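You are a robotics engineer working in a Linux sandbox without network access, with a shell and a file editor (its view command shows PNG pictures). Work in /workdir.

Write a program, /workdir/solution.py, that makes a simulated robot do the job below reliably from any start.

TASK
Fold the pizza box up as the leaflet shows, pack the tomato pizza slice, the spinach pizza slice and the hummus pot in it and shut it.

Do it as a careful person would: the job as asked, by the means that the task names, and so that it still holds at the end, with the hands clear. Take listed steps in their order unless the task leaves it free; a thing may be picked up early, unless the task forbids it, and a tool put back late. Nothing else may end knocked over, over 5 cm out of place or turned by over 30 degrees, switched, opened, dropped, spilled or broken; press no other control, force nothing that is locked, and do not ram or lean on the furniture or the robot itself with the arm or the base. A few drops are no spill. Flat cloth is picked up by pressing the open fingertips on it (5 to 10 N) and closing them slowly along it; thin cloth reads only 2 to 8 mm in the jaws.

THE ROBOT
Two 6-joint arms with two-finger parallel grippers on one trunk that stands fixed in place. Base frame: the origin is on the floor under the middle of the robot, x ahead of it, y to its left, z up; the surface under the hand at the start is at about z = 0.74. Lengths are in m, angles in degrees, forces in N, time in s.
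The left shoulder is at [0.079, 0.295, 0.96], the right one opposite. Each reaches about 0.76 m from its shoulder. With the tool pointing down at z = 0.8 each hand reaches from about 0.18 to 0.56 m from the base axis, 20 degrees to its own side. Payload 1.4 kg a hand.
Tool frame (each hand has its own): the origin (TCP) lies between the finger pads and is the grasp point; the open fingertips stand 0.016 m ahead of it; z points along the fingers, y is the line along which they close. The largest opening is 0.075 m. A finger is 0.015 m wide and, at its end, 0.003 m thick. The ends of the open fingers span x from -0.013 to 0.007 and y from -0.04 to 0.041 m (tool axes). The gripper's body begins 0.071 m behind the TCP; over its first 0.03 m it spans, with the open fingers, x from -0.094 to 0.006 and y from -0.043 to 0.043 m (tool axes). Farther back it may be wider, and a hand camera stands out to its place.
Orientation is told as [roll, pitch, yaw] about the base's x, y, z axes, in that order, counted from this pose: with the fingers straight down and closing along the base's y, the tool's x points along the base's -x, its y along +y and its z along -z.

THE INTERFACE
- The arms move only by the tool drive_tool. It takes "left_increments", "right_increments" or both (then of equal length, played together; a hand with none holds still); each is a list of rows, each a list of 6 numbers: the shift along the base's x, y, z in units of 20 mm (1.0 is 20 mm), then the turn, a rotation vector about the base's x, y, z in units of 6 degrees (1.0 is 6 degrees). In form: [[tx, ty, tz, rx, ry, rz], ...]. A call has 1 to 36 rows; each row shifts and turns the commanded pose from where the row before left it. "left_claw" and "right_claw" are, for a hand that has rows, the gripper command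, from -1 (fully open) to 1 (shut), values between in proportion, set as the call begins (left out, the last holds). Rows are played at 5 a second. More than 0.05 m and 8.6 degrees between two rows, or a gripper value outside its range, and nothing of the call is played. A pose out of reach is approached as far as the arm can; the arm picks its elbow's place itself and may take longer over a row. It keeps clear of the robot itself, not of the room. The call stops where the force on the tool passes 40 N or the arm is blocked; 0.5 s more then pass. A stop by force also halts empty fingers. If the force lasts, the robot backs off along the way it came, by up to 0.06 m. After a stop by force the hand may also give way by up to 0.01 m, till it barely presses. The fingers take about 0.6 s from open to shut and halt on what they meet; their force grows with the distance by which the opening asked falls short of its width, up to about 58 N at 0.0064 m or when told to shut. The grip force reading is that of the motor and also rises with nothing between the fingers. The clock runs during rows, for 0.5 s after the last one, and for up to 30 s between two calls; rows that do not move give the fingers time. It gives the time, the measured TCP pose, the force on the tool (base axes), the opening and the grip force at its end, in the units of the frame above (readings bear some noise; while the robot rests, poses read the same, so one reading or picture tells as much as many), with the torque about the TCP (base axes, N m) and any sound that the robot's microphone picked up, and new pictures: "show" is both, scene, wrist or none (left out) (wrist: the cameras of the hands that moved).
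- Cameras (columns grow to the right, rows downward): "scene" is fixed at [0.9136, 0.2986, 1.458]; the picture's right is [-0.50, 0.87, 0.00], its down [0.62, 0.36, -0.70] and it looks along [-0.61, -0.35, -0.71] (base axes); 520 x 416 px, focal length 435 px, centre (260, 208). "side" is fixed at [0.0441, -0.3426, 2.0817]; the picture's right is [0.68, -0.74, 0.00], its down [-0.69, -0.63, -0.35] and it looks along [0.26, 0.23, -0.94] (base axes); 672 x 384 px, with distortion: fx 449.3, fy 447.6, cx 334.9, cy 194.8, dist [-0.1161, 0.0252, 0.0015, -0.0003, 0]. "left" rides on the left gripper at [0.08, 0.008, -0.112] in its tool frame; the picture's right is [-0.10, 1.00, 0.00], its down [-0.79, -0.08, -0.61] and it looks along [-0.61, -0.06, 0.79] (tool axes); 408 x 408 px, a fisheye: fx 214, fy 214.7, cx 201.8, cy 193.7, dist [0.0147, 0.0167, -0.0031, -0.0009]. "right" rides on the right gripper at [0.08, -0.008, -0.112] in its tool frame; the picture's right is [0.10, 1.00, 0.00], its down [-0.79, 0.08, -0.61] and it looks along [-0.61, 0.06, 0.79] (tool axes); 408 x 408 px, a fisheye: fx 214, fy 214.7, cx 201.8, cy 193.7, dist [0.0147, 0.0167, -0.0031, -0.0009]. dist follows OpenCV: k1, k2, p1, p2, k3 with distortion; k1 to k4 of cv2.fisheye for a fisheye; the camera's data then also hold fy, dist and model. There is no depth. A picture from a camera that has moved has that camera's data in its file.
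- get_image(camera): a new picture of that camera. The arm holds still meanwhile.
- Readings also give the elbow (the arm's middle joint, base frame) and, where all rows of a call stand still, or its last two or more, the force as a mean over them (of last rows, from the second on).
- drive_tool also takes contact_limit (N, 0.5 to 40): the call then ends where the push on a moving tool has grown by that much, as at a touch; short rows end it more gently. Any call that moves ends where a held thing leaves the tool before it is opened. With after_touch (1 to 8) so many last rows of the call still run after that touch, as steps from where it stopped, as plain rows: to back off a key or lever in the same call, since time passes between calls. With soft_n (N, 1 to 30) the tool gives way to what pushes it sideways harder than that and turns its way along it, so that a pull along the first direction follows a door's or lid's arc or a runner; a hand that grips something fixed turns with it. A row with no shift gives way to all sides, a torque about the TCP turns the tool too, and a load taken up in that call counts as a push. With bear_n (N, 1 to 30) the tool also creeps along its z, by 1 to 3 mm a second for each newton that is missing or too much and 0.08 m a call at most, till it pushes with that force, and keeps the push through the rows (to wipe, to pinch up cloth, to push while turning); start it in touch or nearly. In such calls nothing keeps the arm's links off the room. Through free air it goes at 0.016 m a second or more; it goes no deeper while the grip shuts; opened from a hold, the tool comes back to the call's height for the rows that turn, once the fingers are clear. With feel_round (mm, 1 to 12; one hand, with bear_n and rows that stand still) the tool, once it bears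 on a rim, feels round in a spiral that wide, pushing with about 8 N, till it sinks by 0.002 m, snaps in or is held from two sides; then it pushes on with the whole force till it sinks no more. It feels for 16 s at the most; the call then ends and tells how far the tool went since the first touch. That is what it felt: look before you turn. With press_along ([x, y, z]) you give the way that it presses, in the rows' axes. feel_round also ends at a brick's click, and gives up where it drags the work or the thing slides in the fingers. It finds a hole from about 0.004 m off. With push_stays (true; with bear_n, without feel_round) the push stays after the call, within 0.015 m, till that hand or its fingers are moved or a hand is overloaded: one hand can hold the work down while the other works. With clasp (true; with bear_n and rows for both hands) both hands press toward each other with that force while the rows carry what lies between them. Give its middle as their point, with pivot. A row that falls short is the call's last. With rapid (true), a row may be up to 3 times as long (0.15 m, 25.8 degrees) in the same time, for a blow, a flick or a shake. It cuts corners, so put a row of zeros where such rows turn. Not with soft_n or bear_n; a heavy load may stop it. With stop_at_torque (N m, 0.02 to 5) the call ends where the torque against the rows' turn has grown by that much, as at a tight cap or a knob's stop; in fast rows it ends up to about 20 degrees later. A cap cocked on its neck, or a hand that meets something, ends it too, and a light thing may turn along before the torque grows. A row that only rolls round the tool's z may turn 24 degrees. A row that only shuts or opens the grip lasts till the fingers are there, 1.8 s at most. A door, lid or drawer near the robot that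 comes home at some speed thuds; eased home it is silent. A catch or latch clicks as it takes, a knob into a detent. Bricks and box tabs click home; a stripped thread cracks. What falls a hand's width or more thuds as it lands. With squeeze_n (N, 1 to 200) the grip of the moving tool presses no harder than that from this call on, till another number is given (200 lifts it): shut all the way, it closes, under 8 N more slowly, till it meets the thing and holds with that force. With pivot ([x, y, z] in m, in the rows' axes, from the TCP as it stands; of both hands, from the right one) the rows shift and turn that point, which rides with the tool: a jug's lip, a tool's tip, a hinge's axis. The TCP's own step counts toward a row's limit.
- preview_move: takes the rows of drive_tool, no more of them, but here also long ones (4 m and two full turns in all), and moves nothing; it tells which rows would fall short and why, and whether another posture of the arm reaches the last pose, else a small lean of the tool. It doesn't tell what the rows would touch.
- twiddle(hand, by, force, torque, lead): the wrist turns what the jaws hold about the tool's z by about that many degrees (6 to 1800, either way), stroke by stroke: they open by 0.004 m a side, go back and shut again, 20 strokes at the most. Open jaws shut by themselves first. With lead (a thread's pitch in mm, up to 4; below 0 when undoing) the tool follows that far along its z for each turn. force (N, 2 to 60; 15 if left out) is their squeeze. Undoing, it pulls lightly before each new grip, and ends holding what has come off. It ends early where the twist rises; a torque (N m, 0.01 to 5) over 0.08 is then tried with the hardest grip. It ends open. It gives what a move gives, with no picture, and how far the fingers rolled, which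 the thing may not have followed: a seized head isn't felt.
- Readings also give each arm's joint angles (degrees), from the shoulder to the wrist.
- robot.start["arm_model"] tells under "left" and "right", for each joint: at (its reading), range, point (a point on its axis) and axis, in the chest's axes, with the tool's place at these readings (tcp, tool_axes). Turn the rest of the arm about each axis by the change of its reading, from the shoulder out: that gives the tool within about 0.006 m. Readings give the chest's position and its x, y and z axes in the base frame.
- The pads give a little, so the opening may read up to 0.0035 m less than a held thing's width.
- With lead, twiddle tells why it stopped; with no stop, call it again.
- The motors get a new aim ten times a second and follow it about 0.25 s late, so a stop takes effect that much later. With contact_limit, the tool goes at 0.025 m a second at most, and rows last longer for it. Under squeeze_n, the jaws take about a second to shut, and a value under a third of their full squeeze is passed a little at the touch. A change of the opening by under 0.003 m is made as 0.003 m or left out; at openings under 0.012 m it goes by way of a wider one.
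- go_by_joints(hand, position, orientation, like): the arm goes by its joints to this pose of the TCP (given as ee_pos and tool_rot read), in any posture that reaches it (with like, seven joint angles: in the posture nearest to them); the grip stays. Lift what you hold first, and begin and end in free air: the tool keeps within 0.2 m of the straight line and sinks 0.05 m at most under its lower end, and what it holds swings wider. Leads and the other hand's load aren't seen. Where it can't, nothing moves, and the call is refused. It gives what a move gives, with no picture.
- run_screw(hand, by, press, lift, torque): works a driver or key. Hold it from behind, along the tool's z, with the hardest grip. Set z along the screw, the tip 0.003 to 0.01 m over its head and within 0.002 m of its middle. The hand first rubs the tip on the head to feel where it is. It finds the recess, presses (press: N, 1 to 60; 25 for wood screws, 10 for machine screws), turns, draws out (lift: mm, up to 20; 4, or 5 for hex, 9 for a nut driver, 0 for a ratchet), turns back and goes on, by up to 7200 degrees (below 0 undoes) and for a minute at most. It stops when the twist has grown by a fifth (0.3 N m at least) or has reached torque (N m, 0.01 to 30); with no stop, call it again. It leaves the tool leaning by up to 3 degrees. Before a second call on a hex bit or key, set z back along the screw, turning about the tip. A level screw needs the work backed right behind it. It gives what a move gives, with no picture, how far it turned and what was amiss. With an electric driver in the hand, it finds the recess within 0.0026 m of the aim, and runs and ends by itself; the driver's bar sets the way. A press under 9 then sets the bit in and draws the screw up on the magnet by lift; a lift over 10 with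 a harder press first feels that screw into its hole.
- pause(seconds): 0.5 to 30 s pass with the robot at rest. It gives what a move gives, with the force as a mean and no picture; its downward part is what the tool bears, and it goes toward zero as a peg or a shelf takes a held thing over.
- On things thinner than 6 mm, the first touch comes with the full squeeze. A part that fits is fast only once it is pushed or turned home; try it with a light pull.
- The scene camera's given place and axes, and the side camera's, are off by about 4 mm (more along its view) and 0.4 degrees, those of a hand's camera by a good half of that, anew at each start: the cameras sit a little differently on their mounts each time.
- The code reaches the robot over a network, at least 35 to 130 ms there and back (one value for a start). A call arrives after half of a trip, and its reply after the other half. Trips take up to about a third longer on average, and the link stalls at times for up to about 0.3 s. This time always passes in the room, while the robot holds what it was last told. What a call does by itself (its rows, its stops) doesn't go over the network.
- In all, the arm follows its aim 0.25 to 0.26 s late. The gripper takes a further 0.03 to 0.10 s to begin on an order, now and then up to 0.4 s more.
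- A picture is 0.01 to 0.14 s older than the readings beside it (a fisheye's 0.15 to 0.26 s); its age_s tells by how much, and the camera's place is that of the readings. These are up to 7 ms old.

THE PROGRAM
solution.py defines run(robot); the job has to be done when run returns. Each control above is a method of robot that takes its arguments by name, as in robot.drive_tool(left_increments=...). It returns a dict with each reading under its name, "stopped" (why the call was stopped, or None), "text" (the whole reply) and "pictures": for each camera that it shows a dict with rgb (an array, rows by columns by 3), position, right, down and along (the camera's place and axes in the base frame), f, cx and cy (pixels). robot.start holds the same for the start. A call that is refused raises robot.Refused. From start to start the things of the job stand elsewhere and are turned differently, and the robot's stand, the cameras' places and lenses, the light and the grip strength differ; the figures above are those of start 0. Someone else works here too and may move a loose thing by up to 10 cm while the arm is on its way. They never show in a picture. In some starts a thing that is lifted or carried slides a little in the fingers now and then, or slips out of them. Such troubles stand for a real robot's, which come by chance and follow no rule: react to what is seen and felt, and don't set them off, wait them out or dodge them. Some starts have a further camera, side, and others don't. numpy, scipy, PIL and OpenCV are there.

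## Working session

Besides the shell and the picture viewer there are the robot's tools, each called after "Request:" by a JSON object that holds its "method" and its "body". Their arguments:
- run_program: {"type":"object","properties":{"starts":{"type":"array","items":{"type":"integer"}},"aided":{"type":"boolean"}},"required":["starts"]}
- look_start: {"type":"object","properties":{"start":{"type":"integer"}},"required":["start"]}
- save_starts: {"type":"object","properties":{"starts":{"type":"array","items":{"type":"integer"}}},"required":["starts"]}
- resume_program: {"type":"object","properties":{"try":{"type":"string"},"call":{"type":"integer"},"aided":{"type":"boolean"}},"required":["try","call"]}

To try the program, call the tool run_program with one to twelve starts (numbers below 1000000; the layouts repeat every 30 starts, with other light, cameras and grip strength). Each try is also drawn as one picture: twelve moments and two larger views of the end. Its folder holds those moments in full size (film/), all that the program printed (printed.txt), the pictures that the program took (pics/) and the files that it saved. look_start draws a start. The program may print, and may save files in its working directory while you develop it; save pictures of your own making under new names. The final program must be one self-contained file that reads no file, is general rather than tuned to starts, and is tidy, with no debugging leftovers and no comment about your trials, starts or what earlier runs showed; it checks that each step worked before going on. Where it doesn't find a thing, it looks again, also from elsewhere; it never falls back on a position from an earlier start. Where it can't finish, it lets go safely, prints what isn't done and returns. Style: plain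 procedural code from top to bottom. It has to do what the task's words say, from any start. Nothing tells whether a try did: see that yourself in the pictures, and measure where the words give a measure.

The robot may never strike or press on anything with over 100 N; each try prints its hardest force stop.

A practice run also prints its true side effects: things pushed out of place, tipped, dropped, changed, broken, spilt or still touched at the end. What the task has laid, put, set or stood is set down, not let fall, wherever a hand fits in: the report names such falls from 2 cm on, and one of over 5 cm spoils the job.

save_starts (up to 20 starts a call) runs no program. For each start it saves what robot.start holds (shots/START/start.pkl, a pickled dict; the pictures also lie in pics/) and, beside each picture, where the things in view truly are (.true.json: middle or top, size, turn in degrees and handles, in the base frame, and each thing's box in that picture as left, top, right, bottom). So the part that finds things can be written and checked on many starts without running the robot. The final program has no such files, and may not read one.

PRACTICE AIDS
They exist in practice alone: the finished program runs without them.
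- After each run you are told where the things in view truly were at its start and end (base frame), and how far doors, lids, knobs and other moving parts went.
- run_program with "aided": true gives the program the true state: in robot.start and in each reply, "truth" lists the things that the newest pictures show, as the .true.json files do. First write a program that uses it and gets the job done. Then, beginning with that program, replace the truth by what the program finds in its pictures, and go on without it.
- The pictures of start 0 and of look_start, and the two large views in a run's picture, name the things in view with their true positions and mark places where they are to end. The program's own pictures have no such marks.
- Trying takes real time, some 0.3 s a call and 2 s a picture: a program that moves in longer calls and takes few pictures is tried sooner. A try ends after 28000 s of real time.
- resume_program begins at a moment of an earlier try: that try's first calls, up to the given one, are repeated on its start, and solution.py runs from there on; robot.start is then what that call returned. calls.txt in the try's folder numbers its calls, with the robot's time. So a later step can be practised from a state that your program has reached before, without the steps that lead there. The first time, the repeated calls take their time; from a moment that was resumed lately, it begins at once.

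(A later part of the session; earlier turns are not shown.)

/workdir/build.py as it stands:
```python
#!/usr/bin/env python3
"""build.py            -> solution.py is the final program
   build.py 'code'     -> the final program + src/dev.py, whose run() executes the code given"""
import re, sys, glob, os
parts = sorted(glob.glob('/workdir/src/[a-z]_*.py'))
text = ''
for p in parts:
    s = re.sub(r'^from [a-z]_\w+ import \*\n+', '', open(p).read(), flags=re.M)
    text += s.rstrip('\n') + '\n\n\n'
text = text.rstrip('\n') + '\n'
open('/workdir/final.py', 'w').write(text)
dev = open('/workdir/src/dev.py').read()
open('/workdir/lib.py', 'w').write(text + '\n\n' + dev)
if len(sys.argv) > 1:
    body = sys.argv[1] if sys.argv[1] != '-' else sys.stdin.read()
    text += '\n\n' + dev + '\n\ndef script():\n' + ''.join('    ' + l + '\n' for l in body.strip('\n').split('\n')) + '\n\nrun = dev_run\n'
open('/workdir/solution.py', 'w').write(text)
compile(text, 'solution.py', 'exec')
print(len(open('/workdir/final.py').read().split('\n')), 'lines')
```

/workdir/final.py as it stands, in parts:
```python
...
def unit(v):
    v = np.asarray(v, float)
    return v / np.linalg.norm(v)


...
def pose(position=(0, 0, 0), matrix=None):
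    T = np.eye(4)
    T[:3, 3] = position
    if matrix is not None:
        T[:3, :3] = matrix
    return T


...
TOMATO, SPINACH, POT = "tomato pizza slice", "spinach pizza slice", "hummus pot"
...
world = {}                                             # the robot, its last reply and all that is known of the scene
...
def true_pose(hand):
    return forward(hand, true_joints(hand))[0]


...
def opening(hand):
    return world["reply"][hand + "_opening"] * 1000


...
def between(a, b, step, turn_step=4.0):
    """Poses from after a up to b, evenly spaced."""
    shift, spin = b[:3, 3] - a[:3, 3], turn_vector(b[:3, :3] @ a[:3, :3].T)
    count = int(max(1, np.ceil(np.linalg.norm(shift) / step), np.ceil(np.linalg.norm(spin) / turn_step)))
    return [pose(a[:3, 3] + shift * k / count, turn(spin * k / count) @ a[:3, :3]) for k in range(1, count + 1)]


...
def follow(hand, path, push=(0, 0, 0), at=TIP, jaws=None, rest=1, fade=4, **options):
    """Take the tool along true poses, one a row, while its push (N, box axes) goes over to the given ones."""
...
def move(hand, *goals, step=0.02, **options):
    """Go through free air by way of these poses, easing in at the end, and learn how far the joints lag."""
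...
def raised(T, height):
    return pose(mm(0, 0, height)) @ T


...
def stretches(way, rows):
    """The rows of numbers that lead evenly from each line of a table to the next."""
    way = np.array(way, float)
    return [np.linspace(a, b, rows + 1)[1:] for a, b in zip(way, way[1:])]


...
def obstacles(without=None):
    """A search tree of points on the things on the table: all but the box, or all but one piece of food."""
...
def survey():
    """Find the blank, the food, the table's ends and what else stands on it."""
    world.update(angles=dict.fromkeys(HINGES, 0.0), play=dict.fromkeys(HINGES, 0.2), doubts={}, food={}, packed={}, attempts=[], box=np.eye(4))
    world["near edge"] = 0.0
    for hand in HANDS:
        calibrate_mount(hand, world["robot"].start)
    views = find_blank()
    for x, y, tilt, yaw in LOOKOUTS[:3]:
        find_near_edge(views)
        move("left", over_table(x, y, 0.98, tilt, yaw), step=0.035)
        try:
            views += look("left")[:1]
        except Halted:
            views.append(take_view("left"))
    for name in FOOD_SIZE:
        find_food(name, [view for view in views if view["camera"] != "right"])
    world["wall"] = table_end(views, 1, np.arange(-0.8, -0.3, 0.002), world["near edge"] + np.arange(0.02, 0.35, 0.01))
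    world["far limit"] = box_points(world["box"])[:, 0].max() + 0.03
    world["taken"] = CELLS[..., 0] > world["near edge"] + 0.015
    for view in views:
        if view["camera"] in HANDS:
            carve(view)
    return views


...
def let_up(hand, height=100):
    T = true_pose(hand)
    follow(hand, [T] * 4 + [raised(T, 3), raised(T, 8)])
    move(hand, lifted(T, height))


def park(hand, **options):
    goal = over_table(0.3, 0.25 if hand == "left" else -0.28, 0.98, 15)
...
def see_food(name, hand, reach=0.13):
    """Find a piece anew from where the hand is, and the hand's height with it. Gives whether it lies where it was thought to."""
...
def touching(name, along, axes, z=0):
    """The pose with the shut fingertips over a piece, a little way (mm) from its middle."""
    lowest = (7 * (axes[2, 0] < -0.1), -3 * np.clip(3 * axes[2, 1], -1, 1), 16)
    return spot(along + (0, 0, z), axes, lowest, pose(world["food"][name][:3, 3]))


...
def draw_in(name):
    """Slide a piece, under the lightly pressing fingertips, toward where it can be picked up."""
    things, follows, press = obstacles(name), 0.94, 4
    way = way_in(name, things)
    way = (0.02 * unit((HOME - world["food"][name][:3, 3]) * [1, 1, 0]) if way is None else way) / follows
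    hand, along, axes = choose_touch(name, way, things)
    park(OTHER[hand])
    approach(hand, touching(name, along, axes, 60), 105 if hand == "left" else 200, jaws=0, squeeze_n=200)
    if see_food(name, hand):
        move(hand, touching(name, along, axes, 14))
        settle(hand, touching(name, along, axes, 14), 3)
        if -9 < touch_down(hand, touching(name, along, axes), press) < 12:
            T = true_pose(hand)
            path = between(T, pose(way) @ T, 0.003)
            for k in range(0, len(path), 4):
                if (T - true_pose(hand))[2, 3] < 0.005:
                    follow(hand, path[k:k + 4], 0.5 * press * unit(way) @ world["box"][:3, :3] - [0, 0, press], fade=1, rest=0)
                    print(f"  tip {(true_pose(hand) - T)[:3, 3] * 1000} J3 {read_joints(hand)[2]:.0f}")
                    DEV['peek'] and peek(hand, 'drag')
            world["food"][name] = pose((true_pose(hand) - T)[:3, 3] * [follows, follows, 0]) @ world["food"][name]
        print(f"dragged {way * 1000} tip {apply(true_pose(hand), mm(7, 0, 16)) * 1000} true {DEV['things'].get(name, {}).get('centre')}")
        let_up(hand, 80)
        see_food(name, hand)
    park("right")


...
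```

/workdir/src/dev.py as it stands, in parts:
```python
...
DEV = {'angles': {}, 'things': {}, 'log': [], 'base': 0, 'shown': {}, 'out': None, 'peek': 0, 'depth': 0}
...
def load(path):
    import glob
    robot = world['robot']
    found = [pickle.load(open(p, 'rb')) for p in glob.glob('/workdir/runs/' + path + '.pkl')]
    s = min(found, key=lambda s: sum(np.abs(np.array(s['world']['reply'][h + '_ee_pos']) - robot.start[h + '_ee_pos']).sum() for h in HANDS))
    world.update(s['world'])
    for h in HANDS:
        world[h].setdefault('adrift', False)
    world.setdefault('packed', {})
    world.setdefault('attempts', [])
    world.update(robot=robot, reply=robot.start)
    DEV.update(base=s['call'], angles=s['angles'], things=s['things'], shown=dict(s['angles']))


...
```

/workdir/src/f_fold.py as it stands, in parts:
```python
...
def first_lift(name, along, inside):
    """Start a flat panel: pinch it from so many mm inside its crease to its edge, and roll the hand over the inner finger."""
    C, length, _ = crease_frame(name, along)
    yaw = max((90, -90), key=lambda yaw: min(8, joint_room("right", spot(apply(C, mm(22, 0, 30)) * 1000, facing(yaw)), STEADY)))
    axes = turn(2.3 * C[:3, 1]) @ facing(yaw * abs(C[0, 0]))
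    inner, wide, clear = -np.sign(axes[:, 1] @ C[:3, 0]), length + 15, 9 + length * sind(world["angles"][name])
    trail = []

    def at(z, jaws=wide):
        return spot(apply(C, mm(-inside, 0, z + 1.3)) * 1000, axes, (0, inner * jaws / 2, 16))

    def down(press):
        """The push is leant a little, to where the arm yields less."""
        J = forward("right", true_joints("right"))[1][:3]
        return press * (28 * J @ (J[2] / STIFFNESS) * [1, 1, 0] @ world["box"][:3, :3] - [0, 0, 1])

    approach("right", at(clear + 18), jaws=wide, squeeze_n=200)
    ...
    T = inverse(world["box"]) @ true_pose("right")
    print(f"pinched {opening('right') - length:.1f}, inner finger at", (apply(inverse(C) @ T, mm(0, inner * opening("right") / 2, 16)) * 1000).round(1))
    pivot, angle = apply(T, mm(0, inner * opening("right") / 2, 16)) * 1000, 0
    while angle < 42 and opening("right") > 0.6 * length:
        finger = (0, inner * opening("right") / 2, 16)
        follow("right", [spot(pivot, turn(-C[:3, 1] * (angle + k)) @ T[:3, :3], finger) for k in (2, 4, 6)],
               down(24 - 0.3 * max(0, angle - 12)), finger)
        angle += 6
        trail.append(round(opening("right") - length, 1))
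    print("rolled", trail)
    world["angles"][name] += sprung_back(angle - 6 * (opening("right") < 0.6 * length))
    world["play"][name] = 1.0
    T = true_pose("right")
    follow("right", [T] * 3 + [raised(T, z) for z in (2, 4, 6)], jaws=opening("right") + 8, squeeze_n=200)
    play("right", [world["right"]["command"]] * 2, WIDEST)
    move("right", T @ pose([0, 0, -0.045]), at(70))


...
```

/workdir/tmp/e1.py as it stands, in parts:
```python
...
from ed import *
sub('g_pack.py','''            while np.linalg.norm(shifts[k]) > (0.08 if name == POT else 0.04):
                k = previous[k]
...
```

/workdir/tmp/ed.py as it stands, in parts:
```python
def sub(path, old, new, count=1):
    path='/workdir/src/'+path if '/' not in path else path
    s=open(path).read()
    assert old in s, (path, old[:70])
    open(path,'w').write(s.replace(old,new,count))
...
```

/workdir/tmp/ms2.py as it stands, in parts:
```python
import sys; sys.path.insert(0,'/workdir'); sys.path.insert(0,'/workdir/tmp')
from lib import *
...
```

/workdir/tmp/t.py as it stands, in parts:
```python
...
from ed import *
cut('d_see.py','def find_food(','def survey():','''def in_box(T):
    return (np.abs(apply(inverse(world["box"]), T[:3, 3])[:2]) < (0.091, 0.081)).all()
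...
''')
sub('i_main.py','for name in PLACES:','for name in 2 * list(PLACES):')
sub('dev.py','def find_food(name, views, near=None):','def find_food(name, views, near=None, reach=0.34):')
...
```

```bash
cd /workdir && python3 - <<'EOF'
import sys
sys.path.insert(0,'/workdir/tmp')
from ed import *
sub('g_pack.py','''    things, follows, press = obstacles(name), 0.94, 4
''','''    things, follows = obstacles(name), 0.94
    press = 4 if name == POT else min(3.8, 2.6 + 0.4 * world["idle drags"])
''')
sub('g_pack.py','''            T = true_pose(hand)
            path = between(T, pose(way) @ T, 0.003)
            for k in range(0, len(path), 4):
                if (T - true_pose(hand))[2, 3] < 0.005:
                    follow(hand, path[k:k + 4], 0.5 * press * unit(way) @ world["box"][:3, :3] - [0, 0, press], fade=1, rest=0)
''','''            T, push = true_pose(hand), press * (0.5 * unit(way) @ world["box"][:3, :3] - [0, 0, 1])
            for shares in stretches(np.linspace(0, 1, int(np.linalg.norm(way) / 0.012) + 2), 4):
                risen = (true_pose(hand) - T)[2, 3] * 1000
                if risen > -5:
                    follow(hand, [raised(pose(share * way) @ T, risen) for share in shares], push, fade=1, rest=0)
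''')
sub('g_pack.py','''        let_up(hand, 80)
        see_food(name, hand)
''','''        let_up(hand, 80)
        see_food(name, hand)
        world["idle drags"] = (world["idle drags"] + 1) * ((world["food"][name][:3, 3] - start) @ way < 0.3 * way @ way)
''')
sub('g_pack.py','''    if see_food(name, hand):
        move(hand, touching(name, along, axes, 14))
''','''    if see_food(name, hand):
        start = world["food"][name][:3, 3]
        move(hand, touching(name, along, axes, 14))
''')
sub('d_see.py','''    world["near edge"] = 0.0
''','''    world.update({"near edge": 0.0, "idle drags": 0})
''')
sub('i_main.py','tries=4','tries=6')
sub('f_fold.py','''    trail = []

''','''    trail = []  # dev

''')
sub('f_fold.py','''        trail.append(round(opening("right") - length, 1))
''','''        trail.append(round(opening("right") - length, 1))  # dev
''')
sub('dev.py','''    world.setdefault('packed', {})
''','''    world.setdefault('packed', {})
    world.setdefault('idle drags', 0)
''')
s=open('build.py').read()
s=s.replace('''open('/workdir/final.py', 'w').write(text)
''','''clean = ''.join(l for l in text.splitlines(True) if not (re.match(r'\\s*(peek\\(|DEV\\[|print\\((?!"Not done))', l) or l.rstrip().endswith('# dev')))
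compile(clean, 'final.py', 'exec')
open('/workdir/final.py', 'w').write(clean)
''').replace('''if len(sys.argv) > 1:
''','''if len(sys.argv) == 1:
    text = clean
else:
''')
open('build.py','w').write(s)
EOF
./build.py && grep -n "peek\|DEV\|print(" solution.py | head; sed -n '/^def draw_in/,/^def pick/p' solution.py
```

```text
2407 lines
2405:        print("Not done:", trouble)
def draw_in(name):
    """Slide a piece, under the lightly pressing fingertips, toward where it can be picked up."""
    things, follows = obstacles(name), 0.94
    press = 4 if name == POT else min(3.8, 2.6 + 0.4 * world["idle drags"])
    way = way_in(name, things)
    way = (0.02 * unit((HOME - world["food"][name][:3, 3]) * [1, 1, 0]) if way is None else way) / follows
    hand, along, axes = choose_touch(name, way, things)
    park(OTHER[hand])
    approach(hand, touching(name, along, axes, 60), 105 if hand == "left" else 200, jaws=0, squeeze_n=200)
    if see_food(name, hand):
        start = world["food"][name][:3, 3]
        move(hand, touching(name, along, axes, 14))
        settle(hand, touching(name, along, axes, 14), 3)
        if -9 < touch_down(hand, touching(name, along, axes), press) < 12:
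            T, push = true_pose(hand), press * (0.5 * unit(way) @ world["box"][:3, :3] - [0, 0, 1])
            for shares in stretches(np.linspace(0, 1, int(np.linalg.norm(way) / 0.012) + 2), 4):
                risen = (true_pose(hand) - T)[2, 3] * 1000
                if risen > -5:
                    follow(hand, [raised(pose(share * way) @ T, risen) for share in shares], push, fade=1, rest=0)
            world["food"][name] = pose((true_pose(hand) - T)[:3, 3] * [follows, follows, 0]) @ world["food"][name]
        let_up(hand, 80)
        see_food(name, hand)
        world["idle drags"] = (world["idle drags"] + 1) * ((world["food"][name][:3, 3] - start) @ way < 0.3 * way @ way)
    park("right")


def pick(name, frame, tilt):
```

```bash
cd /workdir && ./build.py - < tmp/all.txt
```

```text
2407 lines
```

Request:
{"method": "run_program", "body": {"starts": [65,71,72,73,66,83,67,46,49,50,89,78], "aided": true}}

```text
start 65: the program ran to its end; ended at 1477 s after 760 calls; force stops 0; side effects: none; picture: runs/121_start65/film.png
truly, at the start (base frame, m): pizza box middle [0.397, -0.103, 0.741], turned -159.0 degrees; tomato pizza slice middle [0.259, 0.2, 0.748], turned 24.0 degrees; pizza box inside top [0.398, -0.104, 0.743], turned -159.0 degrees; spinach pizza slice middle [0.404, 0.176, 0.748], turned 72.0 degrees; hummus pot middle [0.589, 0.119, 0.75], turned 7.0 degrees; pan support middle [0.359, 0.294, 0.781], turned 90.0 degrees; pan support middle [0.403, 0.294, 0.781], turned 90.0 degrees; pizza box right front ear middle [0.251, -0.043, 0.741], turned to -0.0 degrees (shut 90.0, open 0.0); pan support middle [0.447, 0.294, 0.781], turned 90.0 degrees; pizza box right side middle [0.288, -0.143, 0.741], turned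 to 0.0 degrees (shut 90.0, open 0.0); drying block middle [0.425, 0.308, 0.752], turned -90.0 degrees; pan support middle [0.491, 0.294, 0.781], turned 90.0 degrees; pizza box front wall middle [0.36, -0.003, 0.741], turned to -0.0 degrees (shut 90.0, open 0.0); pizza box wall top middle [0.35, 0.023, 0.741], turned to -0.0 degrees (shut 90.0, open 0.0); pizza box inner wall middle [0.341, 0.049, 0.741], turned to 0.0 degrees (shut 90.0, open 0.0); pizza box right back ear middle [0.326, -0.242, 0.741], turned to 0.0 degrees (shut 90.0, open 0.0)
truly, at the end (base frame, m): pizza box inside top [0.37, -0.045, 0.743], turned -175.0 degrees; pan support middle [0.359, 0.294, 0.781], turned 90.0 degrees; pan support middle [0.403, 0.294, 0.781], turned 90.0 degrees; pan support middle [0.447, 0.294, 0.781], turned 90.0 degrees; drying block middle [0.425, 0.308, 0.752], turned -90.0 degrees; small enamel disc middle [0.248, 0.39, 0.747], turned -90.0 degrees; pan support middle [0.491, 0.294, 0.781], turned 90.0 degrees; pizza box back wall middle [0.376, -0.126, 0.766], turned to 87.6 degrees (shut 90.0, open 0.0); pizza box wall top middle [0.363, 0.035, 0.79], turned to 93.3 degrees (shut 90.0, open 0.0); enamel ring middle [0.358, 0.427, 0.747], turned -90.0 degrees; pizza box front wall middle [0.363, 0.038, 0.766], turned to 89.4 degrees (shut 90.0, open 0.0); pizza box inner wall middle [0.364, 0.031, 0.766], turned to 85.9 degrees (shut 90.0, open 0.0); pizza box right lid wing middle [0.283, -0.055, 0.768], turned to 90.6 degrees (shut 90.0, open 0.0); pizza box lid middle [0.37, -0.05, 0.787], turned to 94.9 degrees (shut 90.0, open 0.0); pizza box lid flap middle [0.364, 0.027, 0.764], turned to 84.8 degrees (shut 90.0, open 0.0); small flame crown middle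 [0.248, 0.462, 0.75], turned -90.0 degrees
truly, parts that move: pizza box right front ear turns from 90 (shut) to 0 (open) degrees: -0 at the start, -52.5 to 160.8 on the way, 89.6 at the end; pizza box right side turns from 90 (shut) to 0 (open) degrees: 0 at the start, 0 to 153.1 on the way, 89.7 at the end; pizza box front wall turns from 90 (shut) to 0 (open) degrees: -0 at the start, -2.1 to 90.6 on the way, 89.4 at the end; pizza box wall top turns from 90 (shut) to 0 (open) degrees: -0 at the start, -4 to 97.9 on the way, 93.3 at the end; pizza box inner wall turns from 90 (shut) to 0 (open) degrees: 0 at the start, 0 to 109.7 on the way, 85.9 at the end; pizza box right back ear turns from 90 (shut) to 0 (open) degrees: 0 at the start, -52.4 to 160.6 on the way, 89.4 at the end; pizza box right lid wing turns from 90 (shut) to 0 (open) degrees: 0 at the start, 0 to 162 on the way, 90.6 at the end; pizza box back wall turns from 90 (shut) to 0 (open) degrees: -0 at the start, -1.2 to 90.5 on the way, 87.6 at the end

start 71: the program ran to its end; ended at 1610 s after 875 calls; force stops 0; side effects: none; picture: runs/121_start71/film.png
truly, at the start (base frame, m): pizza box middle [0.367, -0.184, 0.741], turned -171.0 degrees; tomato pizza slice middle [0.42, 0.155, 0.748], turned -94.0 degrees; pizza box inside top [0.367, -0.186, 0.743], turned -171.0 degrees; spinach pizza slice middle [0.541, 0.013, 0.748], turned 45.0 degrees; hummus pot middle [0.601, 0.128, 0.75], turned -99.0 degrees; small flame crown middle [0.298, 0.412, 0.75], turned -90.0 degrees; burner body middle [0.463, 0.58, 0.788], turned -90.0 degrees; enamel ring middle [0.408, 0.377, 0.747], turned -90.0 degrees; small enamel disc middle [0.298, 0.34, 0.747], turned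 -90.0 degrees; pizza box right side middle [0.252, -0.203, 0.741], turned to 0.0 degrees (shut 90.0, open 0.0); pizza box right front ear middle [0.235, -0.096, 0.741], turned to -0.0 degrees (shut 90.0, open 0.0); pizza box front wall middle [0.35, -0.079, 0.741], turned to -0.0 degrees (shut 90.0, open 0.0); pan support middle [0.409, 0.244, 0.781], turned 90.0 degrees; pizza box wall top middle [0.345, -0.052, 0.741], turned to -0.0 degrees (shut 90.0, open 0.0); pan support middle [0.453, 0.244, 0.781], turned 90.0 degrees; pizza box inner wall middle [0.341, -0.025, 0.741], turned to 0.0 degrees (shut 90.0, open 0.0)
truly, at the end (base frame, m): pan support middle [0.41, 0.245, 0.781], turned 92.0 degrees; pan support middle [0.453, 0.244, 0.781], turned 90.0 degrees; small enamel disc middle [0.298, 0.34, 0.747], turned -90.0 degrees; pan support middle [0.497, 0.244, 0.781], turned 90.0 degrees; pizza box back wall middle [0.385, -0.123, 0.766], turned to 87.7 degrees (shut 90.0, open 0.0); enamel ring middle [0.408, 0.377, 0.747], turned -90.0 degrees; small flame crown middle [0.298, 0.412, 0.75], turned -90.0 degrees; drying block middle [0.475, 0.258, 0.752], turned -90.0 degrees; pizza box wall top middle [0.366, 0.037, 0.79], turned to 92.9 degrees (shut 90.0, open 0.0); pan support middle [0.541, 0.244, 0.781], turned 90.0 degrees; pizza box front wall middle [0.366, 0.041, 0.766], turned to 89.4 degrees (shut 90.0, open 0.0); pizza box right lid wing middle [0.29, -0.055, 0.768], turned to 93.5 degrees (shut 90.0, open 0.0); pizza box inner wall middle [0.367, 0.033, 0.766], turned to 86.3 degrees (shut 90.0, open 0.0); pizza box lid middle [0.376, -0.048, 0.787], turned to 94.7 degrees (shut 90.0, open 0.0); pizza box right side middle [0.284, -0.051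, 0.766], turned to 89.6 degrees (shut 90.0, open 0.0); pizza box lid flap middle [0.367, 0.029, 0.764], turned to 85.0 degrees (shut 90.0, open 0.0)
truly, parts that move: pizza box right side turns from 90 (shut) to 0 (open) degrees: 0 at the start, 0 to 151.6 on the way, 89.6 at the end; pizza box right front ear turns from 90 (shut) to 0 (open) degrees: -0 at the start, -46.5 to 159.9 on the way, 89.6 at the end; pizza box front wall turns from 90 (shut) to 0 (open) degrees: -0 at the start, -5 to 91 on the way, 89.4 at the end; pizza box wall top turns from 90 (shut) to 0 (open) degrees: -0 at the start, -4.3 to 98 on the way, 92.9 at the end; pizza box inner wall turns from 90 (shut) to 0 (open) degrees: 0 at the start, 0 to 110.8 on the way, 86.3 at the end; pizza box right back ear turns from 90 (shut) to 0 (open) degrees: 0 at the start, -46.4 to 161 on the way, 89.4 at the end; pizza box back wall turns from 90 (shut) to 0 (open) degrees: -0 at the start, -1.2 to 90.5 on the way, 87.7 at the end; pizza box right lid wing turns from 90 (shut) to 0 (open) degrees: 0 at the start, 0 to 165.7 on the way, 93.5 at the end

start 72: the program ran to its end; ended at 1797 s after 932 calls; force stops 0; side effects: none; picture: runs/121_start72/film.png
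truly, at the start (base frame, m): pizza box middle [0.511, -0.161, 0.741], turned 159.0 degrees; tomato pizza slice middle [0.342, 0.173, 0.748], turned 49.0 degrees; pizza box inside top [0.511, -0.162, 0.743], turned 159.0 degrees; spinach pizza slice middle [0.495, 0.155, 0.748], turned -18.0 degrees; hummus pot middle [0.624, 0.238, 0.75], turned -23.0 degrees; pizza box right back ear middle [0.365, -0.218, 0.741], turned to 0.0 degrees (shut 90.0, open 0.0); pizza box right side middle [0.403, -0.119, 0.741], turned to 0.0 degrees (shut 90.0, open 0.0); pan support middle [0.409, 0.294, 0.781], turned 90.0 degrees; pizza box right lid wing middle [0.337, -0.319, 0.741], turned to 0.0 degrees (shut 90.0, open 0.0); pizza box right front ear middle [0.441, -0.019, 0.741], turned to -0.0 degrees (shut 90.0, open 0.0); pan support middle [0.453, 0.294, 0.781], turned 90.0 degrees; pizza box back wall middle [0.473, -0.26, 0.741], turned to -0.0 degrees (shut 90.0, open 0.0); pan support middle [0.497, 0.294, 0.781], turned 90.0 degrees; pizza box lid middle [0.437, -0.354, 0.741], turned to 0.0 degrees (shut 90.0, open 0.0); small enamel disc middle [0.298, 0.39, 0.747], turned -90.0 degrees; drying block middle [0.475, 0.308, 0.752], turned -90.0 degrees
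truly, at the end (base frame, m): pan support middle [0.409, 0.294, 0.781], turned 90.0 degrees; pan support middle [0.453, 0.294, 0.781], turned 90.0 degrees; small enamel disc middle [0.298, 0.39, 0.747], turned -90.0 degrees; pan support middle [0.497, 0.294, 0.781], turned 90.0 degrees; pizza box wall top middle [0.375, 0.047, 0.79], turned to 93.2 degrees (shut 90.0, open 0.0); pizza box back wall middle [0.401, -0.112, 0.766], turned to 87.6 degrees (shut 90.0, open 0.0); drying block middle [0.475, 0.308, 0.752], turned -90.0 degrees; pizza box front wall middle [0.375, 0.05, 0.766], turned to 89.4 degrees (shut 90.0, open 0.0); pizza box inner wall middle [0.376, 0.043, 0.766], turned to 86.0 degrees (shut 90.0, open 0.0); pizza box lid flap middle [0.377, 0.039, 0.764], turned to 84.7 degrees (shut 90.0, open 0.0); enamel ring middle [0.408, 0.427, 0.747], turned -90.0 degrees; pan support middle [0.541, 0.294, 0.781], turned 90.0 degrees; pizza box right lid wing middle [0.303, -0.049, 0.768], turned to 91.2 degrees (shut 90.0, open 0.0); small flame crown middle [0.298, 0.462, 0.75], turned -90.0 degrees; pizza box right side middle [0.297, -0.045, 0.766], turned to 89.7 degrees (shut 90.0, open 0.0); pizza box lid middle [0.389, -0.038, 0.787], turned to 94.9 degrees (shut 90.0, open 0.0)
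truly, parts that move: pizza box right back ear turns from 90 (shut) to 0 (open) degrees: 0 at the start, -34.6 to 160.9 on the way, 89.4 at the end; pizza box right side turns from 90 (shut) to 0 (open) degrees: 0 at the start, 0 to 148.4 on the way, 89.7 at the end; pizza box right lid wing turns from 90 (shut) to 0 (open) degrees: 0 at the start, 0 to 164 on the way, 91.2 at the end; pizza box right front ear turns from 90 (shut) to 0 (open) degrees: -0 at the start, -34.7 to 160.8 on the way, 89.6 at the end; pizza box back wall turns from 90 (shut) to 0 (open) degrees: -0 at the start, -1.2 to 90.5 on the way, 87.6 at the end; pizza box lid turns from 90 (shut) to 0 (open) degrees: 0 at the start, -0.4 to 94.9 on the way, 94.9 at the end; pizza box lid flap turns from 90 (shut) to 0 (open) degrees: 0 at the start, 0 to 97.1 on the way, 84.7 at the end; pizza box left lid wing turns from 90 (shut) to 0 (open) degrees: 0 at the start, 0 to 157.6 on the way, 87.9 at the end

start 73: the program ran to its end; ended at 519 s after 258 calls; force stops 0; side effects: none; picture: runs/121_start73/film.png
truly, at the start (base frame, m): pizza box middle [0.488, -0.26, 0.741], turned -171.0 degrees; tomato pizza slice middle [0.54, 0.026, 0.748], turned 126.0 degrees; pizza box inside top [0.488, -0.262, 0.743], turned -171.0 degrees; spinach pizza slice middle [0.686, -0.092, 0.748], turned -175.0 degrees; hummus pot middle [0.653, 0.013, 0.75], turned 77.0 degrees; pizza box right front ear middle [0.356, -0.172, 0.741], turned to -0.0 degrees (shut 90.0, open 0.0); pizza box right side middle [0.373, -0.278, 0.741], turned to 0.0 degrees (shut 90.0, open 0.0); small flame crown middle [0.398, 0.362, 0.75], turned -90.0 degrees; small enamel disc middle [0.398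, 0.29, 0.747], turned -90.0 degrees; pizza box front wall middle [0.471, -0.155, 0.741], turned to -0.0 degrees (shut 90.0, open 0.0); pizza box wall top middle [0.466, -0.127, 0.741], turned to -0.0 degrees (shut 90.0, open 0.0); pizza box right back ear middle [0.39, -0.383, 0.741], turned to 0.0 degrees (shut 90.0, open 0.0); pizza box inner wall middle [0.462, -0.1, 0.741], turned to 0.0 degrees (shut 90.0, open 0.0); enamel ring middle [0.508, 0.327, 0.747], turned -90.0 degrees; pizza box back wall middle [0.504, -0.365, 0.741], turned to -0.0 degrees (shut 90.0, open 0.0); burner body middle [0.563, 0.53, 0.788], turned -90.0 degrees
truly, at the end (base frame, m): pizza box middle [0.421, -0.212, 0.742], turned -155.0 degrees; tomato pizza slice middle [0.54, 0.026, 0.748], turned 126.0 degrees; pizza box inside top [0.422, -0.213, 0.743], turned -155.0 degrees; spinach pizza slice middle [0.686, -0.092, 0.748], turned -175.0 degrees; hummus pot middle [0.653, 0.013, 0.75], turned 77.0 degrees; pizza box right side middle [0.322, -0.257, 0.759], turned to 44.4 degrees (shut 90.0, open 0.0); pizza box right back ear middle [0.366, -0.353, 0.759], turned to 0.1 degrees (shut 90.0, open 0.0); small enamel disc middle [0.398, 0.29, 0.747], turned -90.0 degrees; pizza box right front ear middle [0.277, -0.16, 0.758], turned to -1.0 degrees (shut 90.0, open 0.0); small flame crown middle [0.398, 0.362, 0.75], turned -90.0 degrees; pan support middle [0.509, 0.194, 0.781], turned 90.0 degrees; pizza box back wall middle [0.466, -0.308, 0.742], turned to -0.0 degrees (shut 90.0, open 0.0); pizza box front wall middle [0.377, -0.115, 0.742], turned to 0.0 degrees (shut 90.0, open 0.0); pan support middle [0.553, 0.194, 0.781], turned 90.0 degrees; pizza box wall top middle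 [0.365, -0.09, 0.742], turned to -0.0 degrees (shut 90.0, open 0.0); pizza box right lid wing middle [0.413, -0.447, 0.742], turned to 0.0 degrees (shut 90.0, open 0.0)
truly, parts that move: pizza box right front ear turns from 90 (shut) to 0 (open) degrees: -0 at the start, -1 to -0 on the way, -1 at the end; pizza box right side turns from 90 (shut) to 0 (open) degrees: 0 at the start, 0 to 97.7 on the way, 44.4 at the end; pizza box front wall turns from 90 (shut) to 0 (open) degrees: -0 at the start, -0 to 0.1 on the way, 0 at the end; pizza box wall top turns from 90 (shut) to 0 (open) degrees: -0 at the start, -0 to -0 on the way, -0 at the end; pizza box right back ear turns from 90 (shut) to 0 (open) degrees: 0 at the start, 0 to 0.1 on the way, 0.1 at the end; pizza box inner wall turns from 90 (shut) to 0 (open) degrees: 0 at the start, 0 to 0 on the way, -0 at the end; pizza box back wall turns from 90 (shut) to 0 (open) degrees: -0 at the start, -0.3 to 0.1 on the way, -0 at the end; pizza box right lid wing turns from 90 (shut) to 0 (open) degrees: 0 at the start, 0 to 0 on the way, 0 at the end

start 66: the program ran to its end; ended at 1834 s after 883 calls; force stops 0; side effects: none; picture: runs/121_start66/film.png
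truly, at the start (base frame, m): pizza box middle [0.467, -0.195, 0.741], turned 163.0 degrees; tomato pizza slice middle [0.413, 0.104, 0.748], turned 150.0 degrees; pizza box inside top [0.466, -0.196, 0.743], turned 163.0 degrees; spinach pizza slice middle [0.582, 0.051, 0.748], turned -97.0 degrees; hummus pot middle [0.722, 0.125, 0.75], turned -52.0 degrees; pizza box right side middle [0.356, -0.16, 0.741], turned to 0.0 degrees (shut 90.0, open 0.0); pan support middle [0.509, 0.194, 0.781], turned 90.0 degrees; pizza box right front ear middle [0.388, -0.058, 0.741], turned to -0.0 degrees (shut 90.0, open 0.0); small enamel disc middle [0.398, 0.29, 0.747], turned -90.0 degrees; pan support middle [0.553, 0.194, 0.781], turned 90.0 degrees; pizza box right back ear middle [0.325, -0.262, 0.741], turned to 0.0 degrees (shut 90.0, open 0.0); pizza box front wall middle [0.498, -0.093, 0.741], turned to -0.0 degrees (shut 90.0, open 0.0); small flame crown middle [0.398, 0.362, 0.75], turned -90.0 degrees; pizza box wall top middle [0.506, -0.067, 0.741], turned to -0.0 degrees (shut 90.0, open 0.0); pan support middle [0.597, 0.194, 0.781], turned 90.0 degrees; enamel ring middle [0.508, 0.327, 0.747], turned -90.0 degrees
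truly, at the end (base frame, m): pizza box middle [0.417, -0.045, 0.741], turned -177.0 degrees; pizza box inside top [0.417, -0.047, 0.743], turned -177.0 degrees; small enamel disc middle [0.398, 0.29, 0.747], turned -90.0 degrees; small flame crown middle [0.398, 0.362, 0.75], turned -90.0 degrees; pan support middle [0.509, 0.194, 0.781], turned 90.0 degrees; pizza box back wall middle [0.421, -0.127, 0.766], turned to 88.0 degrees (shut 90.0, open 0.0); pizza box wall top middle [0.413, 0.033, 0.791], turned to 90.2 degrees (shut 90.0, open 0.0); pizza box right lid wing middle [0.332, -0.054, 0.768], turned to 94.2 degrees (shut 90.0, open 0.0); pizza box right side middle [0.325, -0.05, 0.766], turned to 89.6 degrees (shut 90.0, open 0.0); pan support middle [0.553, 0.194, 0.781], turned 90.0 degrees; enamel ring middle [0.508, 0.327, 0.747], turned -90.0 degrees; pizza box front wall middle [0.413, 0.037, 0.766], turned to 89.4 degrees (shut 90.0, open 0.0); pizza box lid middle [0.417, -0.052, 0.787], turned to 94.4 degrees (shut 90.0, open 0.0); pizza box inner wall middle [0.413, 0.03, 0.766], turned to 89.2 degrees (shut 90.0, open 0.0); pizza box lid flap middle [0.413, 0.025, 0.764], turned to 85.2 degrees (shut 90.0, open 0.0); pan support middle [0.597, 0.194, 0.781], turned 90.0 degrees
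truly, parts that move: pizza box right side turns from 90 (shut) to 0 (open) degrees: 0 at the start, 0 to 149.2 on the way, 89.6 at the end; pizza box right front ear turns from 90 (shut) to 0 (open) degrees: -0 at the start, -38.4 to 160.7 on the way, 89.6 at the end; pizza box right back ear turns from 90 (shut) to 0 (open) degrees: 0 at the start, -38.4 to 160.3 on the way, 89.5 at the end; pizza box front wall turns from 90 (shut) to 0 (open) degrees: -0 at the start, -3.8 to 90.7 on the way, 89.4 at the end; pizza box wall top turns from 90 (shut) to 0 (open) degrees: -0 at the start, -4.2 to 103.6 on the way, 90.2 at the end; pizza box right lid wing turns from 90 (shut) to 0 (open) degrees: 0 at the start, 0 to 168.4 on the way, 94.2 at the end; pizza box back wall turns from 90 (shut) to 0 (open) degrees: -0 at the start, -1.2 to 90.5 on the way, 88 at the end; pizza box lid turns from 90 (shut) to 0 (open) degrees: -0 at the start, -0.3 to 94.4 on the way, 94.4 at the end

start 83: the program ran to its end; ended at 2014 s after 1000 calls; force stops 0; side effects: gr rack was pushed out of place; picture: runs/121_start83/film.png
truly, at the start (base frame, m): pizza box middle [0.428, -0.204, 0.741], turned 156.0 degrees; tomato pizza slice middle [0.379, 0.079, 0.748], turned -173.0 degrees; pizza box inside top [0.428, -0.206, 0.743], turned 156.0 degrees; spinach pizza slice middle [0.566, 0.077, 0.748], turned 176.0 degrees; hummus pot middle [0.717, 0.188, 0.75], turned -47.0 degrees; pan support middle [0.459, 0.194, 0.781], turned 90.0 degrees; pizza box right side middle [0.322, -0.158, 0.741], turned to 0.0 degrees (shut 90.0, open 0.0); pizza box right front ear middle [0.365, -0.06, 0.741], turned to -0.0 degrees (shut 90.0, open 0.0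); small enamel disc middle [0.348, 0.29, 0.747], turned -90.0 degrees; pan support middle [0.503, 0.194, 0.781], turned 90.0 degrees; pizza box right back ear middle [0.28, -0.255, 0.741], turned to 0.0 degrees (shut 90.0, open 0.0); pizza box front wall middle [0.471, -0.107, 0.741], turned to -0.0 degrees (shut 90.0, open 0.0); pan support middle [0.547, 0.194, 0.781], turned 90.0 degrees; pizza box back wall middle [0.386, -0.302, 0.741], turned to -0.0 degrees (shut 90.0, open 0.0); pizza box wall top middle [0.482, -0.082, 0.741], turned to -0.0 degrees (shut 90.0, open 0.0); drying block middle [0.525, 0.208, 0.752], turned -90.0 degrees
truly, at the end (base frame, m): pizza box inside top [0.368, -0.028, 0.743], turned -174.0 degrees; pan support middle [0.404, 0.201, 0.78], turned 71.0 degrees; small enamel disc middle [0.348, 0.29, 0.747], turned -90.0 degrees; pan support middle [0.446, 0.187, 0.78], turned 71.0 degrees; small flame crown middle [0.348, 0.362, 0.75], turned -90.0 degrees; pan support middle [0.488, 0.173, 0.78], turned 71.0 degrees; pizza box wall top middle [0.36, 0.052, 0.791], turned to 89.6 degrees (shut 90.0, open 0.0); drying block middle [0.472, 0.194, 0.752], turned -109.0 degrees; enamel ring middle [0.458, 0.327, 0.747], turned -90.0 degrees; pizza box front wall middle [0.36, 0.055, 0.766], turned to 89.4 degrees (shut 90.0, open 0.0); pizza box back wall middle [0.376, -0.108, 0.766], turned to 87.5 degrees (shut 90.0, open 0.0); pizza box inner wall middle [0.36, 0.048, 0.766], turned to 89.6 degrees (shut 90.0, open 0.0); pizza box lid flap middle [0.361, 0.044, 0.768], turned to 86.1 degrees (shut 90.0, open 0.0); pan support middle [0.527, 0.159, 0.781], turned 71.0 degrees; pizza box right lid wing middle [0.282, -0.039, 0.77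], turned to 90.8 degrees (shut 90.0, open 0.0); pizza box lid middle [0.369, -0.033, 0.789], turned to 93.6 degrees (shut 90.0, open 0.0)
truly, parts that move: pizza box right side turns from 90 (shut) to 0 (open) degrees: 0 at the start, 0 to 158.1 on the way, 89.6 at the end; pizza box right front ear turns from 90 (shut) to 0 (open) degrees: -0 at the start, -68.8 to 160.9 on the way, 89.6 at the end; pizza box right back ear turns from 90 (shut) to 0 (open) degrees: 0 at the start, -68.7 to 160.6 on the way, 89.4 at the end; pizza box front wall turns from 90 (shut) to 0 (open) degrees: -0 at the start, -3.7 to 90.6 on the way, 89.4 at the end; pizza box back wall turns from 90 (shut) to 0 (open) degrees: -0 at the start, -1.2 to 90.5 on the way, 87.5 at the end; pizza box wall top turns from 90 (shut) to 0 (open) degrees: -0 at the start, -4.2 to 96.8 on the way, 89.6 at the end; pizza box right lid wing turns from 90 (shut) to 0 (open) degrees: 0 at the start, 0 to 164.1 on the way, 90.8 at the end; pizza box lid turns from 90 (shut) to 0 (open) degrees: -0 at the start, -0.9 to 93.7 on the way, 93.6 at the end

start 67: the program ran to its end; ended at 1899 s after 977 calls; force stops 0; side effects: none; picture: runs/121_start67/film.png
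truly, at the start (base frame, m): pizza box middle [0.459, -0.171, 0.741], turned 160.0 degrees; tomato pizza slice middle [0.36, 0.145, 0.748], turned -29.0 degrees; pizza box inside top [0.458, -0.173, 0.743], turned 160.0 degrees; spinach pizza slice middle [0.687, 0.049, 0.748], turned 29.0 degrees; hummus pot middle [0.591, 0.056, 0.75], turned -96.0 degrees; pizza box right side middle [0.349, -0.132, 0.741], turned to 0.0 degrees (shut 90.0, open 0.0); pizza box right back ear middle [0.314, -0.232, 0.741], turned to 0.0 degrees (shut 90.0, open 0.0); pizza box right front ear middle [0.385, -0.031, 0.741], turned to -0.0 degrees (shut 90.0, open 0.0); pizza box back wall middle [0.423, -0.271, 0.741], turned to -0.0 degrees (shut 90.0, open 0.0); pizza box front wall middle [0.494, -0.071, 0.741], turned to -0.0 degrees (shut 90.0, open 0.0); small flame crown middle [0.348, 0.312, 0.75], turned -90.0 degrees; pizza box wall top middle [0.504, -0.045, 0.741], turned to -0.0 degrees (shut 90.0, open 0.0); pizza box right lid wing middle [0.288, -0.334, 0.741], turned to 0.0 degrees (shut 90.0, open 0.0); pizza box inner wall middle [0.513, -0.019, 0.741], turned to -0.0 degrees (shut 90.0, open 0.0); burner body middle [0.513, 0.48, 0.788], turned -90.0 degrees; small enamel disc middle [0.348, 0.24, 0.747], turned -90.0 degrees
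truly, at the end (base frame, m): pizza box inside top [0.367, -0.077, 0.743], turned -177.0 degrees; small enamel disc middle [0.348, 0.24, 0.747], turned -90.0 degrees; small flame crown middle [0.348, 0.312, 0.75], turned -90.0 degrees; pizza box back wall middle [0.371, -0.158, 0.766], turned to 87.6 degrees (shut 90.0, open 0.0); pan support middle [0.46, 0.145, 0.781], turned 92.0 degrees; enamel ring middle [0.458, 0.277, 0.747], turned -90.0 degrees; pizza box lid middle [0.368, -0.082, 0.787], turned to 94.8 degrees (shut 90.0, open 0.0); pan support middle [0.503, 0.144, 0.781], turned 90.0 degrees; pizza box right lid wing middle [0.28, -0.084, 0.768], turned to 89.7 degrees (shut 90.0, open 0.0); pizza box right side middle [0.276, -0.08, 0.766], turned to 89.6 degrees (shut 90.0, open 0.0); pizza box wall top middle [0.363, 0.003, 0.79], turned to 91.0 degrees (shut 90.0, open 0.0); pan support middle [0.547, 0.144, 0.781], turned 90.0 degrees; pizza box front wall middle [0.363, 0.007, 0.766], turned to 89.4 degrees (shut 90.0, open 0.0); drying block middle [0.525, 0.158, 0.752], turned -90.0 degrees; pizza box inner wall middle [0.364, -0.001, 0.766], turned to 88.2 degrees (shut 90.0, open 0.0); pizza box lid flap middle [0.364, -0.005, 0.764], turned to 84.9 degrees (shut 90.0, open 0.0)
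truly, parts that move: pizza box right side turns from 90 (shut) to 0 (open) degrees: 0 at the start, 0 to 158.1 on the way, 89.6 at the end; pizza box right back ear turns from 90 (shut) to 0 (open) degrees: 0 at the start, -68.4 to 161 on the way, 89.4 at the end; pizza box right front ear turns from 90 (shut) to 0 (open) degrees: -0 at the start, -68.4 to 160.5 on the way, 89.6 at the end; pizza box back wall turns from 90 (shut) to 0 (open) degrees: -0 at the start, -1.2 to 90.5 on the way, 87.6 at the end; pizza box front wall turns from 90 (shut) to 0 (open) degrees: -0 at the start, -2.5 to 90.6 on the way, 89.4 at the end; pizza box wall top turns from 90 (shut) to 0 (open) degrees: -0 at the start, -4.1 to 96.5 on the way, 91 at the end; pizza box right lid wing turns from 90 (shut) to 0 (open) degrees: 0 at the start, 0 to 163.5 on the way, 89.7 at the end; pizza box inner wall turns from 90 (shut) to 0 (open) degrees: -0 at the start, -0 to 109.3 on the way, 88.2 at the end

start 46: the program ran to its end; ended at 1516 s after 779 calls; force stops 0; side effects: none; picture: runs/121_start46/film.png
truly, at the start (base frame, m): pizza box middle [0.474, -0.191, 0.741], turned 172.0 degrees; tomato pizza slice middle [0.316, 0.094, 0.748], turned 41.0 degrees; pizza box inside top [0.474, -0.192, 0.743], turned 172.0 degrees; spinach pizza slice middle [0.451, 0.049, 0.748], turned -80.0 degrees; hummus pot middle [0.309, 0.248, 0.75], turned 3.0 degrees; pizza box right side middle [0.359, -0.173, 0.741], turned to 0.0 degrees (shut 90.0, open 0.0); pizza box right back ear middle [0.343, -0.278, 0.741], turned to 0.0 degrees (shut 90.0, open 0.0); pan support middle [0.409, 0.244, 0.781], turned 90.0 degrees; pizza box back wall middle [0.458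, -0.296, 0.741], turned to -0.0 degrees (shut 90.0, open 0.0); pizza box right front ear middle [0.375, -0.067, 0.741], turned to -0.0 degrees (shut 90.0, open 0.0); pizza box right lid wing middle [0.338, -0.383, 0.741], turned to 0.0 degrees (shut 90.0, open 0.0); pan support middle [0.453, 0.244, 0.781], turned 90.0 degrees; pizza box front wall middle [0.489, -0.085, 0.741], turned to -0.0 degrees (shut 90.0, open 0.0); pizza box lid middle [0.443, -0.396, 0.741], turned to 0.0 degrees (shut 90.0, open 0.0); pan support middle [0.497, 0.244, 0.781], turned 90.0 degrees; pizza box wall top middle [0.494, -0.058, 0.741], turned to -0.0 degrees (shut 90.0, open 0.0)
truly, at the end (base frame, m): pan support middle [0.409, 0.244, 0.781], turned 90.0 degrees; pan support middle [0.453, 0.244, 0.781], turned 90.0 degrees; small enamel disc middle [0.298, 0.34, 0.747], turned -90.0 degrees; pan support middle [0.497, 0.244, 0.781], turned 90.0 degrees; pizza box back wall middle [0.403, -0.11, 0.766], turned to 87.6 degrees (shut 90.0, open 0.0); small flame crown middle [0.298, 0.412, 0.75], turned -90.0 degrees; enamel ring middle [0.408, 0.377, 0.747], turned -90.0 degrees; pizza box wall top middle [0.382, 0.05, 0.79], turned to 91.4 degrees (shut 90.0, open 0.0); drying block middle [0.475, 0.258, 0.752], turned -90.0 degrees; pizza box front wall middle [0.381, 0.053, 0.766], turned to 89.4 degrees (shut 90.0, open 0.0); pizza box inner wall middle [0.382, 0.046, 0.766], turned to 87.7 degrees (shut 90.0, open 0.0); pan support middle [0.541, 0.244, 0.781], turned 90.0 degrees; pizza box right lid wing middle [0.306, -0.044, 0.768], turned to 88.6 degrees (shut 90.0, open 0.0); pizza box lid flap middle [0.383, 0.042, 0.764], turned to 84.8 degrees (shut 90.0, open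 0.0); pizza box right side middle [0.301, -0.04, 0.766], turned to 89.7 degrees (shut 90.0, open 0.0); pizza box lid middle [0.393, -0.035, 0.787], turned to 94.9 degrees (shut 90.0, open 0.0)
truly, parts that move: pizza box right side turns from 90 (shut) to 0 (open) degrees: 0 at the start, 0 to 143.7 on the way, 89.7 at the end; pizza box right back ear turns from 90 (shut) to 0 (open) degrees: 0 at the start, -20.7 to 160.9 on the way, 89.4 at the end; pizza box back wall turns from 90 (shut) to 0 (open) degrees: -0 at the start, -0.9 to 90.5 on the way, 87.6 at the end; pizza box right front ear turns from 90 (shut) to 0 (open) degrees: -0 at the start, -20.7 to 159.6 on the way, 89.6 at the end; pizza box right lid wing turns from 90 (shut) to 0 (open) degrees: 0 at the start, 0 to 162.8 on the way, 88.6 at the end; pizza box front wall turns from 90 (shut) to 0 (open) degrees: -0 at the start, -4.9 to 91.6 on the way, 89.4 at the end; pizza box lid turns from 90 (shut) to 0 (open) degrees: 0 at the start, -0.5 to 94.9 on the way, 94.9 at the end; pizza box wall top turns from 90 (shut) to 0 (open) degrees: -0 at the start, -4.3 to 96.8 on the way, 91.4 at the end

start 49: the program ran to its end; ended at 1643 s after 832 calls; force stops 0; side effects: none; picture: runs/121_start49/film.png
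truly, at the start (base frame, m): pizza box middle [0.503, -0.166, 0.741], turned 180.0 degrees; tomato pizza slice middle [0.398, 0.042, 0.748], turned 162.0 degrees; pizza box inside top [0.503, -0.168, 0.743], turned 180.0 degrees; spinach pizza slice middle [0.504, 0.083, 0.748], turned -33.0 degrees; hummus pot middle [0.64, 0.05, 0.75], turned 13.0 degrees; small flame crown middle [0.398, 0.362, 0.75], turned -90.0 degrees; burner body middle [0.563, 0.53, 0.788], turned -90.0 degrees; pizza box right side middle [0.387, -0.165, 0.741], turned to 0.0 degrees (shut 90.0, open 0.0); small enamel disc middle [0.398, 0.29, 0.747], turned -90.0 degrees; pizza box right back ear middle [0.387, -0.271, 0.741], turned to 0.0 degrees (shut 90.0, open 0.0); enamel ring middle [0.508, 0.327, 0.747], turned -90.0 degrees; pizza box right front ear middle [0.388, -0.058, 0.741], turned to -0.0 degrees (shut 90.0, open 0.0); pizza box right lid wing middle [0.396, -0.376, 0.741], turned to 0.0 degrees (shut 90.0, open 0.0); pizza box back wall middle [0.503, -0.272, 0.741], turned to -0.0 degrees (shut 90.0, open 0.0); pan support middle [0.509, 0.194, 0.781], turned 90.0 degrees; pizza box front wall middle [0.504, -0.06, 0.741], turned to -0.0 degrees (shut 90.0, open 0.0)
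truly, at the end (base frame, m): small enamel disc middle [0.398, 0.29, 0.747], turned -90.0 degrees; small flame crown middle [0.398, 0.362, 0.75], turned -90.0 degrees; pan support middle [0.509, 0.194, 0.781], turned 90.0 degrees; pizza box back wall middle [0.421, -0.13, 0.766], turned to 87.5 degrees (shut 90.0, open 0.0); pizza box wall top middle [0.409, 0.031, 0.79], turned to 90.9 degrees (shut 90.0, open 0.0); pizza box right lid wing middle [0.328, -0.059, 0.769], turned to 89.9 degrees (shut 90.0, open 0.0); pan support middle [0.553, 0.194, 0.781], turned 90.0 degrees; pizza box right side middle [0.323, -0.055, 0.766], turned to 89.6 degrees (shut 90.0, open 0.0); pizza box front wall middle [0.408, 0.034, 0.766], turned to 89.4 degrees (shut 90.0, open 0.0); enamel ring middle [0.508, 0.327, 0.747], turned -90.0 degrees; pizza box lid middle [0.415, -0.055, 0.788], turned to 94.5 degrees (shut 90.0, open 0.0); pizza box inner wall middle [0.409, 0.027, 0.766], turned to 88.3 degrees (shut 90.0, open 0.0); pizza box lid flap middle [0.409, 0.022, 0.765], turned to 85.2 degrees (shut 90.0, open 0.0); pan support middle [0.597, 0.194, 0.781], turned 90.0 degrees; drying block middle [0.575, 0.208, 0.752], turned -90.0 degrees; pizza box left lid wing middle [0.502, -0.045, 0.769], turned to 89.6 degrees (shut 90.0, open 0.0)
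truly, parts that move: pizza box right side turns from 90 (shut) to 0 (open) degrees: 0 at the start, 0 to 149.8 on the way, 89.6 at the end; pizza box right back ear turns from 90 (shut) to 0 (open) degrees: 0 at the start, -39 to 160.8 on the way, 89.4 at the end; pizza box right front ear turns from 90 (shut) to 0 (open) degrees: -0 at the start, -39.1 to 160.9 on the way, 89.6 at the end; pizza box right lid wing turns from 90 (shut) to 0 (open) degrees: 0 at the start, 0 to 165.1 on the way, 89.9 at the end; pizza box back wall turns from 90 (shut) to 0 (open) degrees: -0 at the start, -1.2 to 90.5 on the way, 87.5 at the end; pizza box front wall turns from 90 (shut) to 0 (open) degrees: -0 at the start, -2.2 to 90.7 on the way, 89.4 at the end; pizza box lid turns from 90 (shut) to 0 (open) degrees: 0 at the start, -0.3 to 94.5 on the way, 94.5 at the end; pizza box lid flap turns from 90 (shut) to 0 (open) degrees: 0 at the start, 0 to 115.9 on the way, 85.2 at the end

start 50: the program ran to its end; ended at 1501 s after 750 calls; force stops 0; side effects: none; picture: runs/121_start50/film.png
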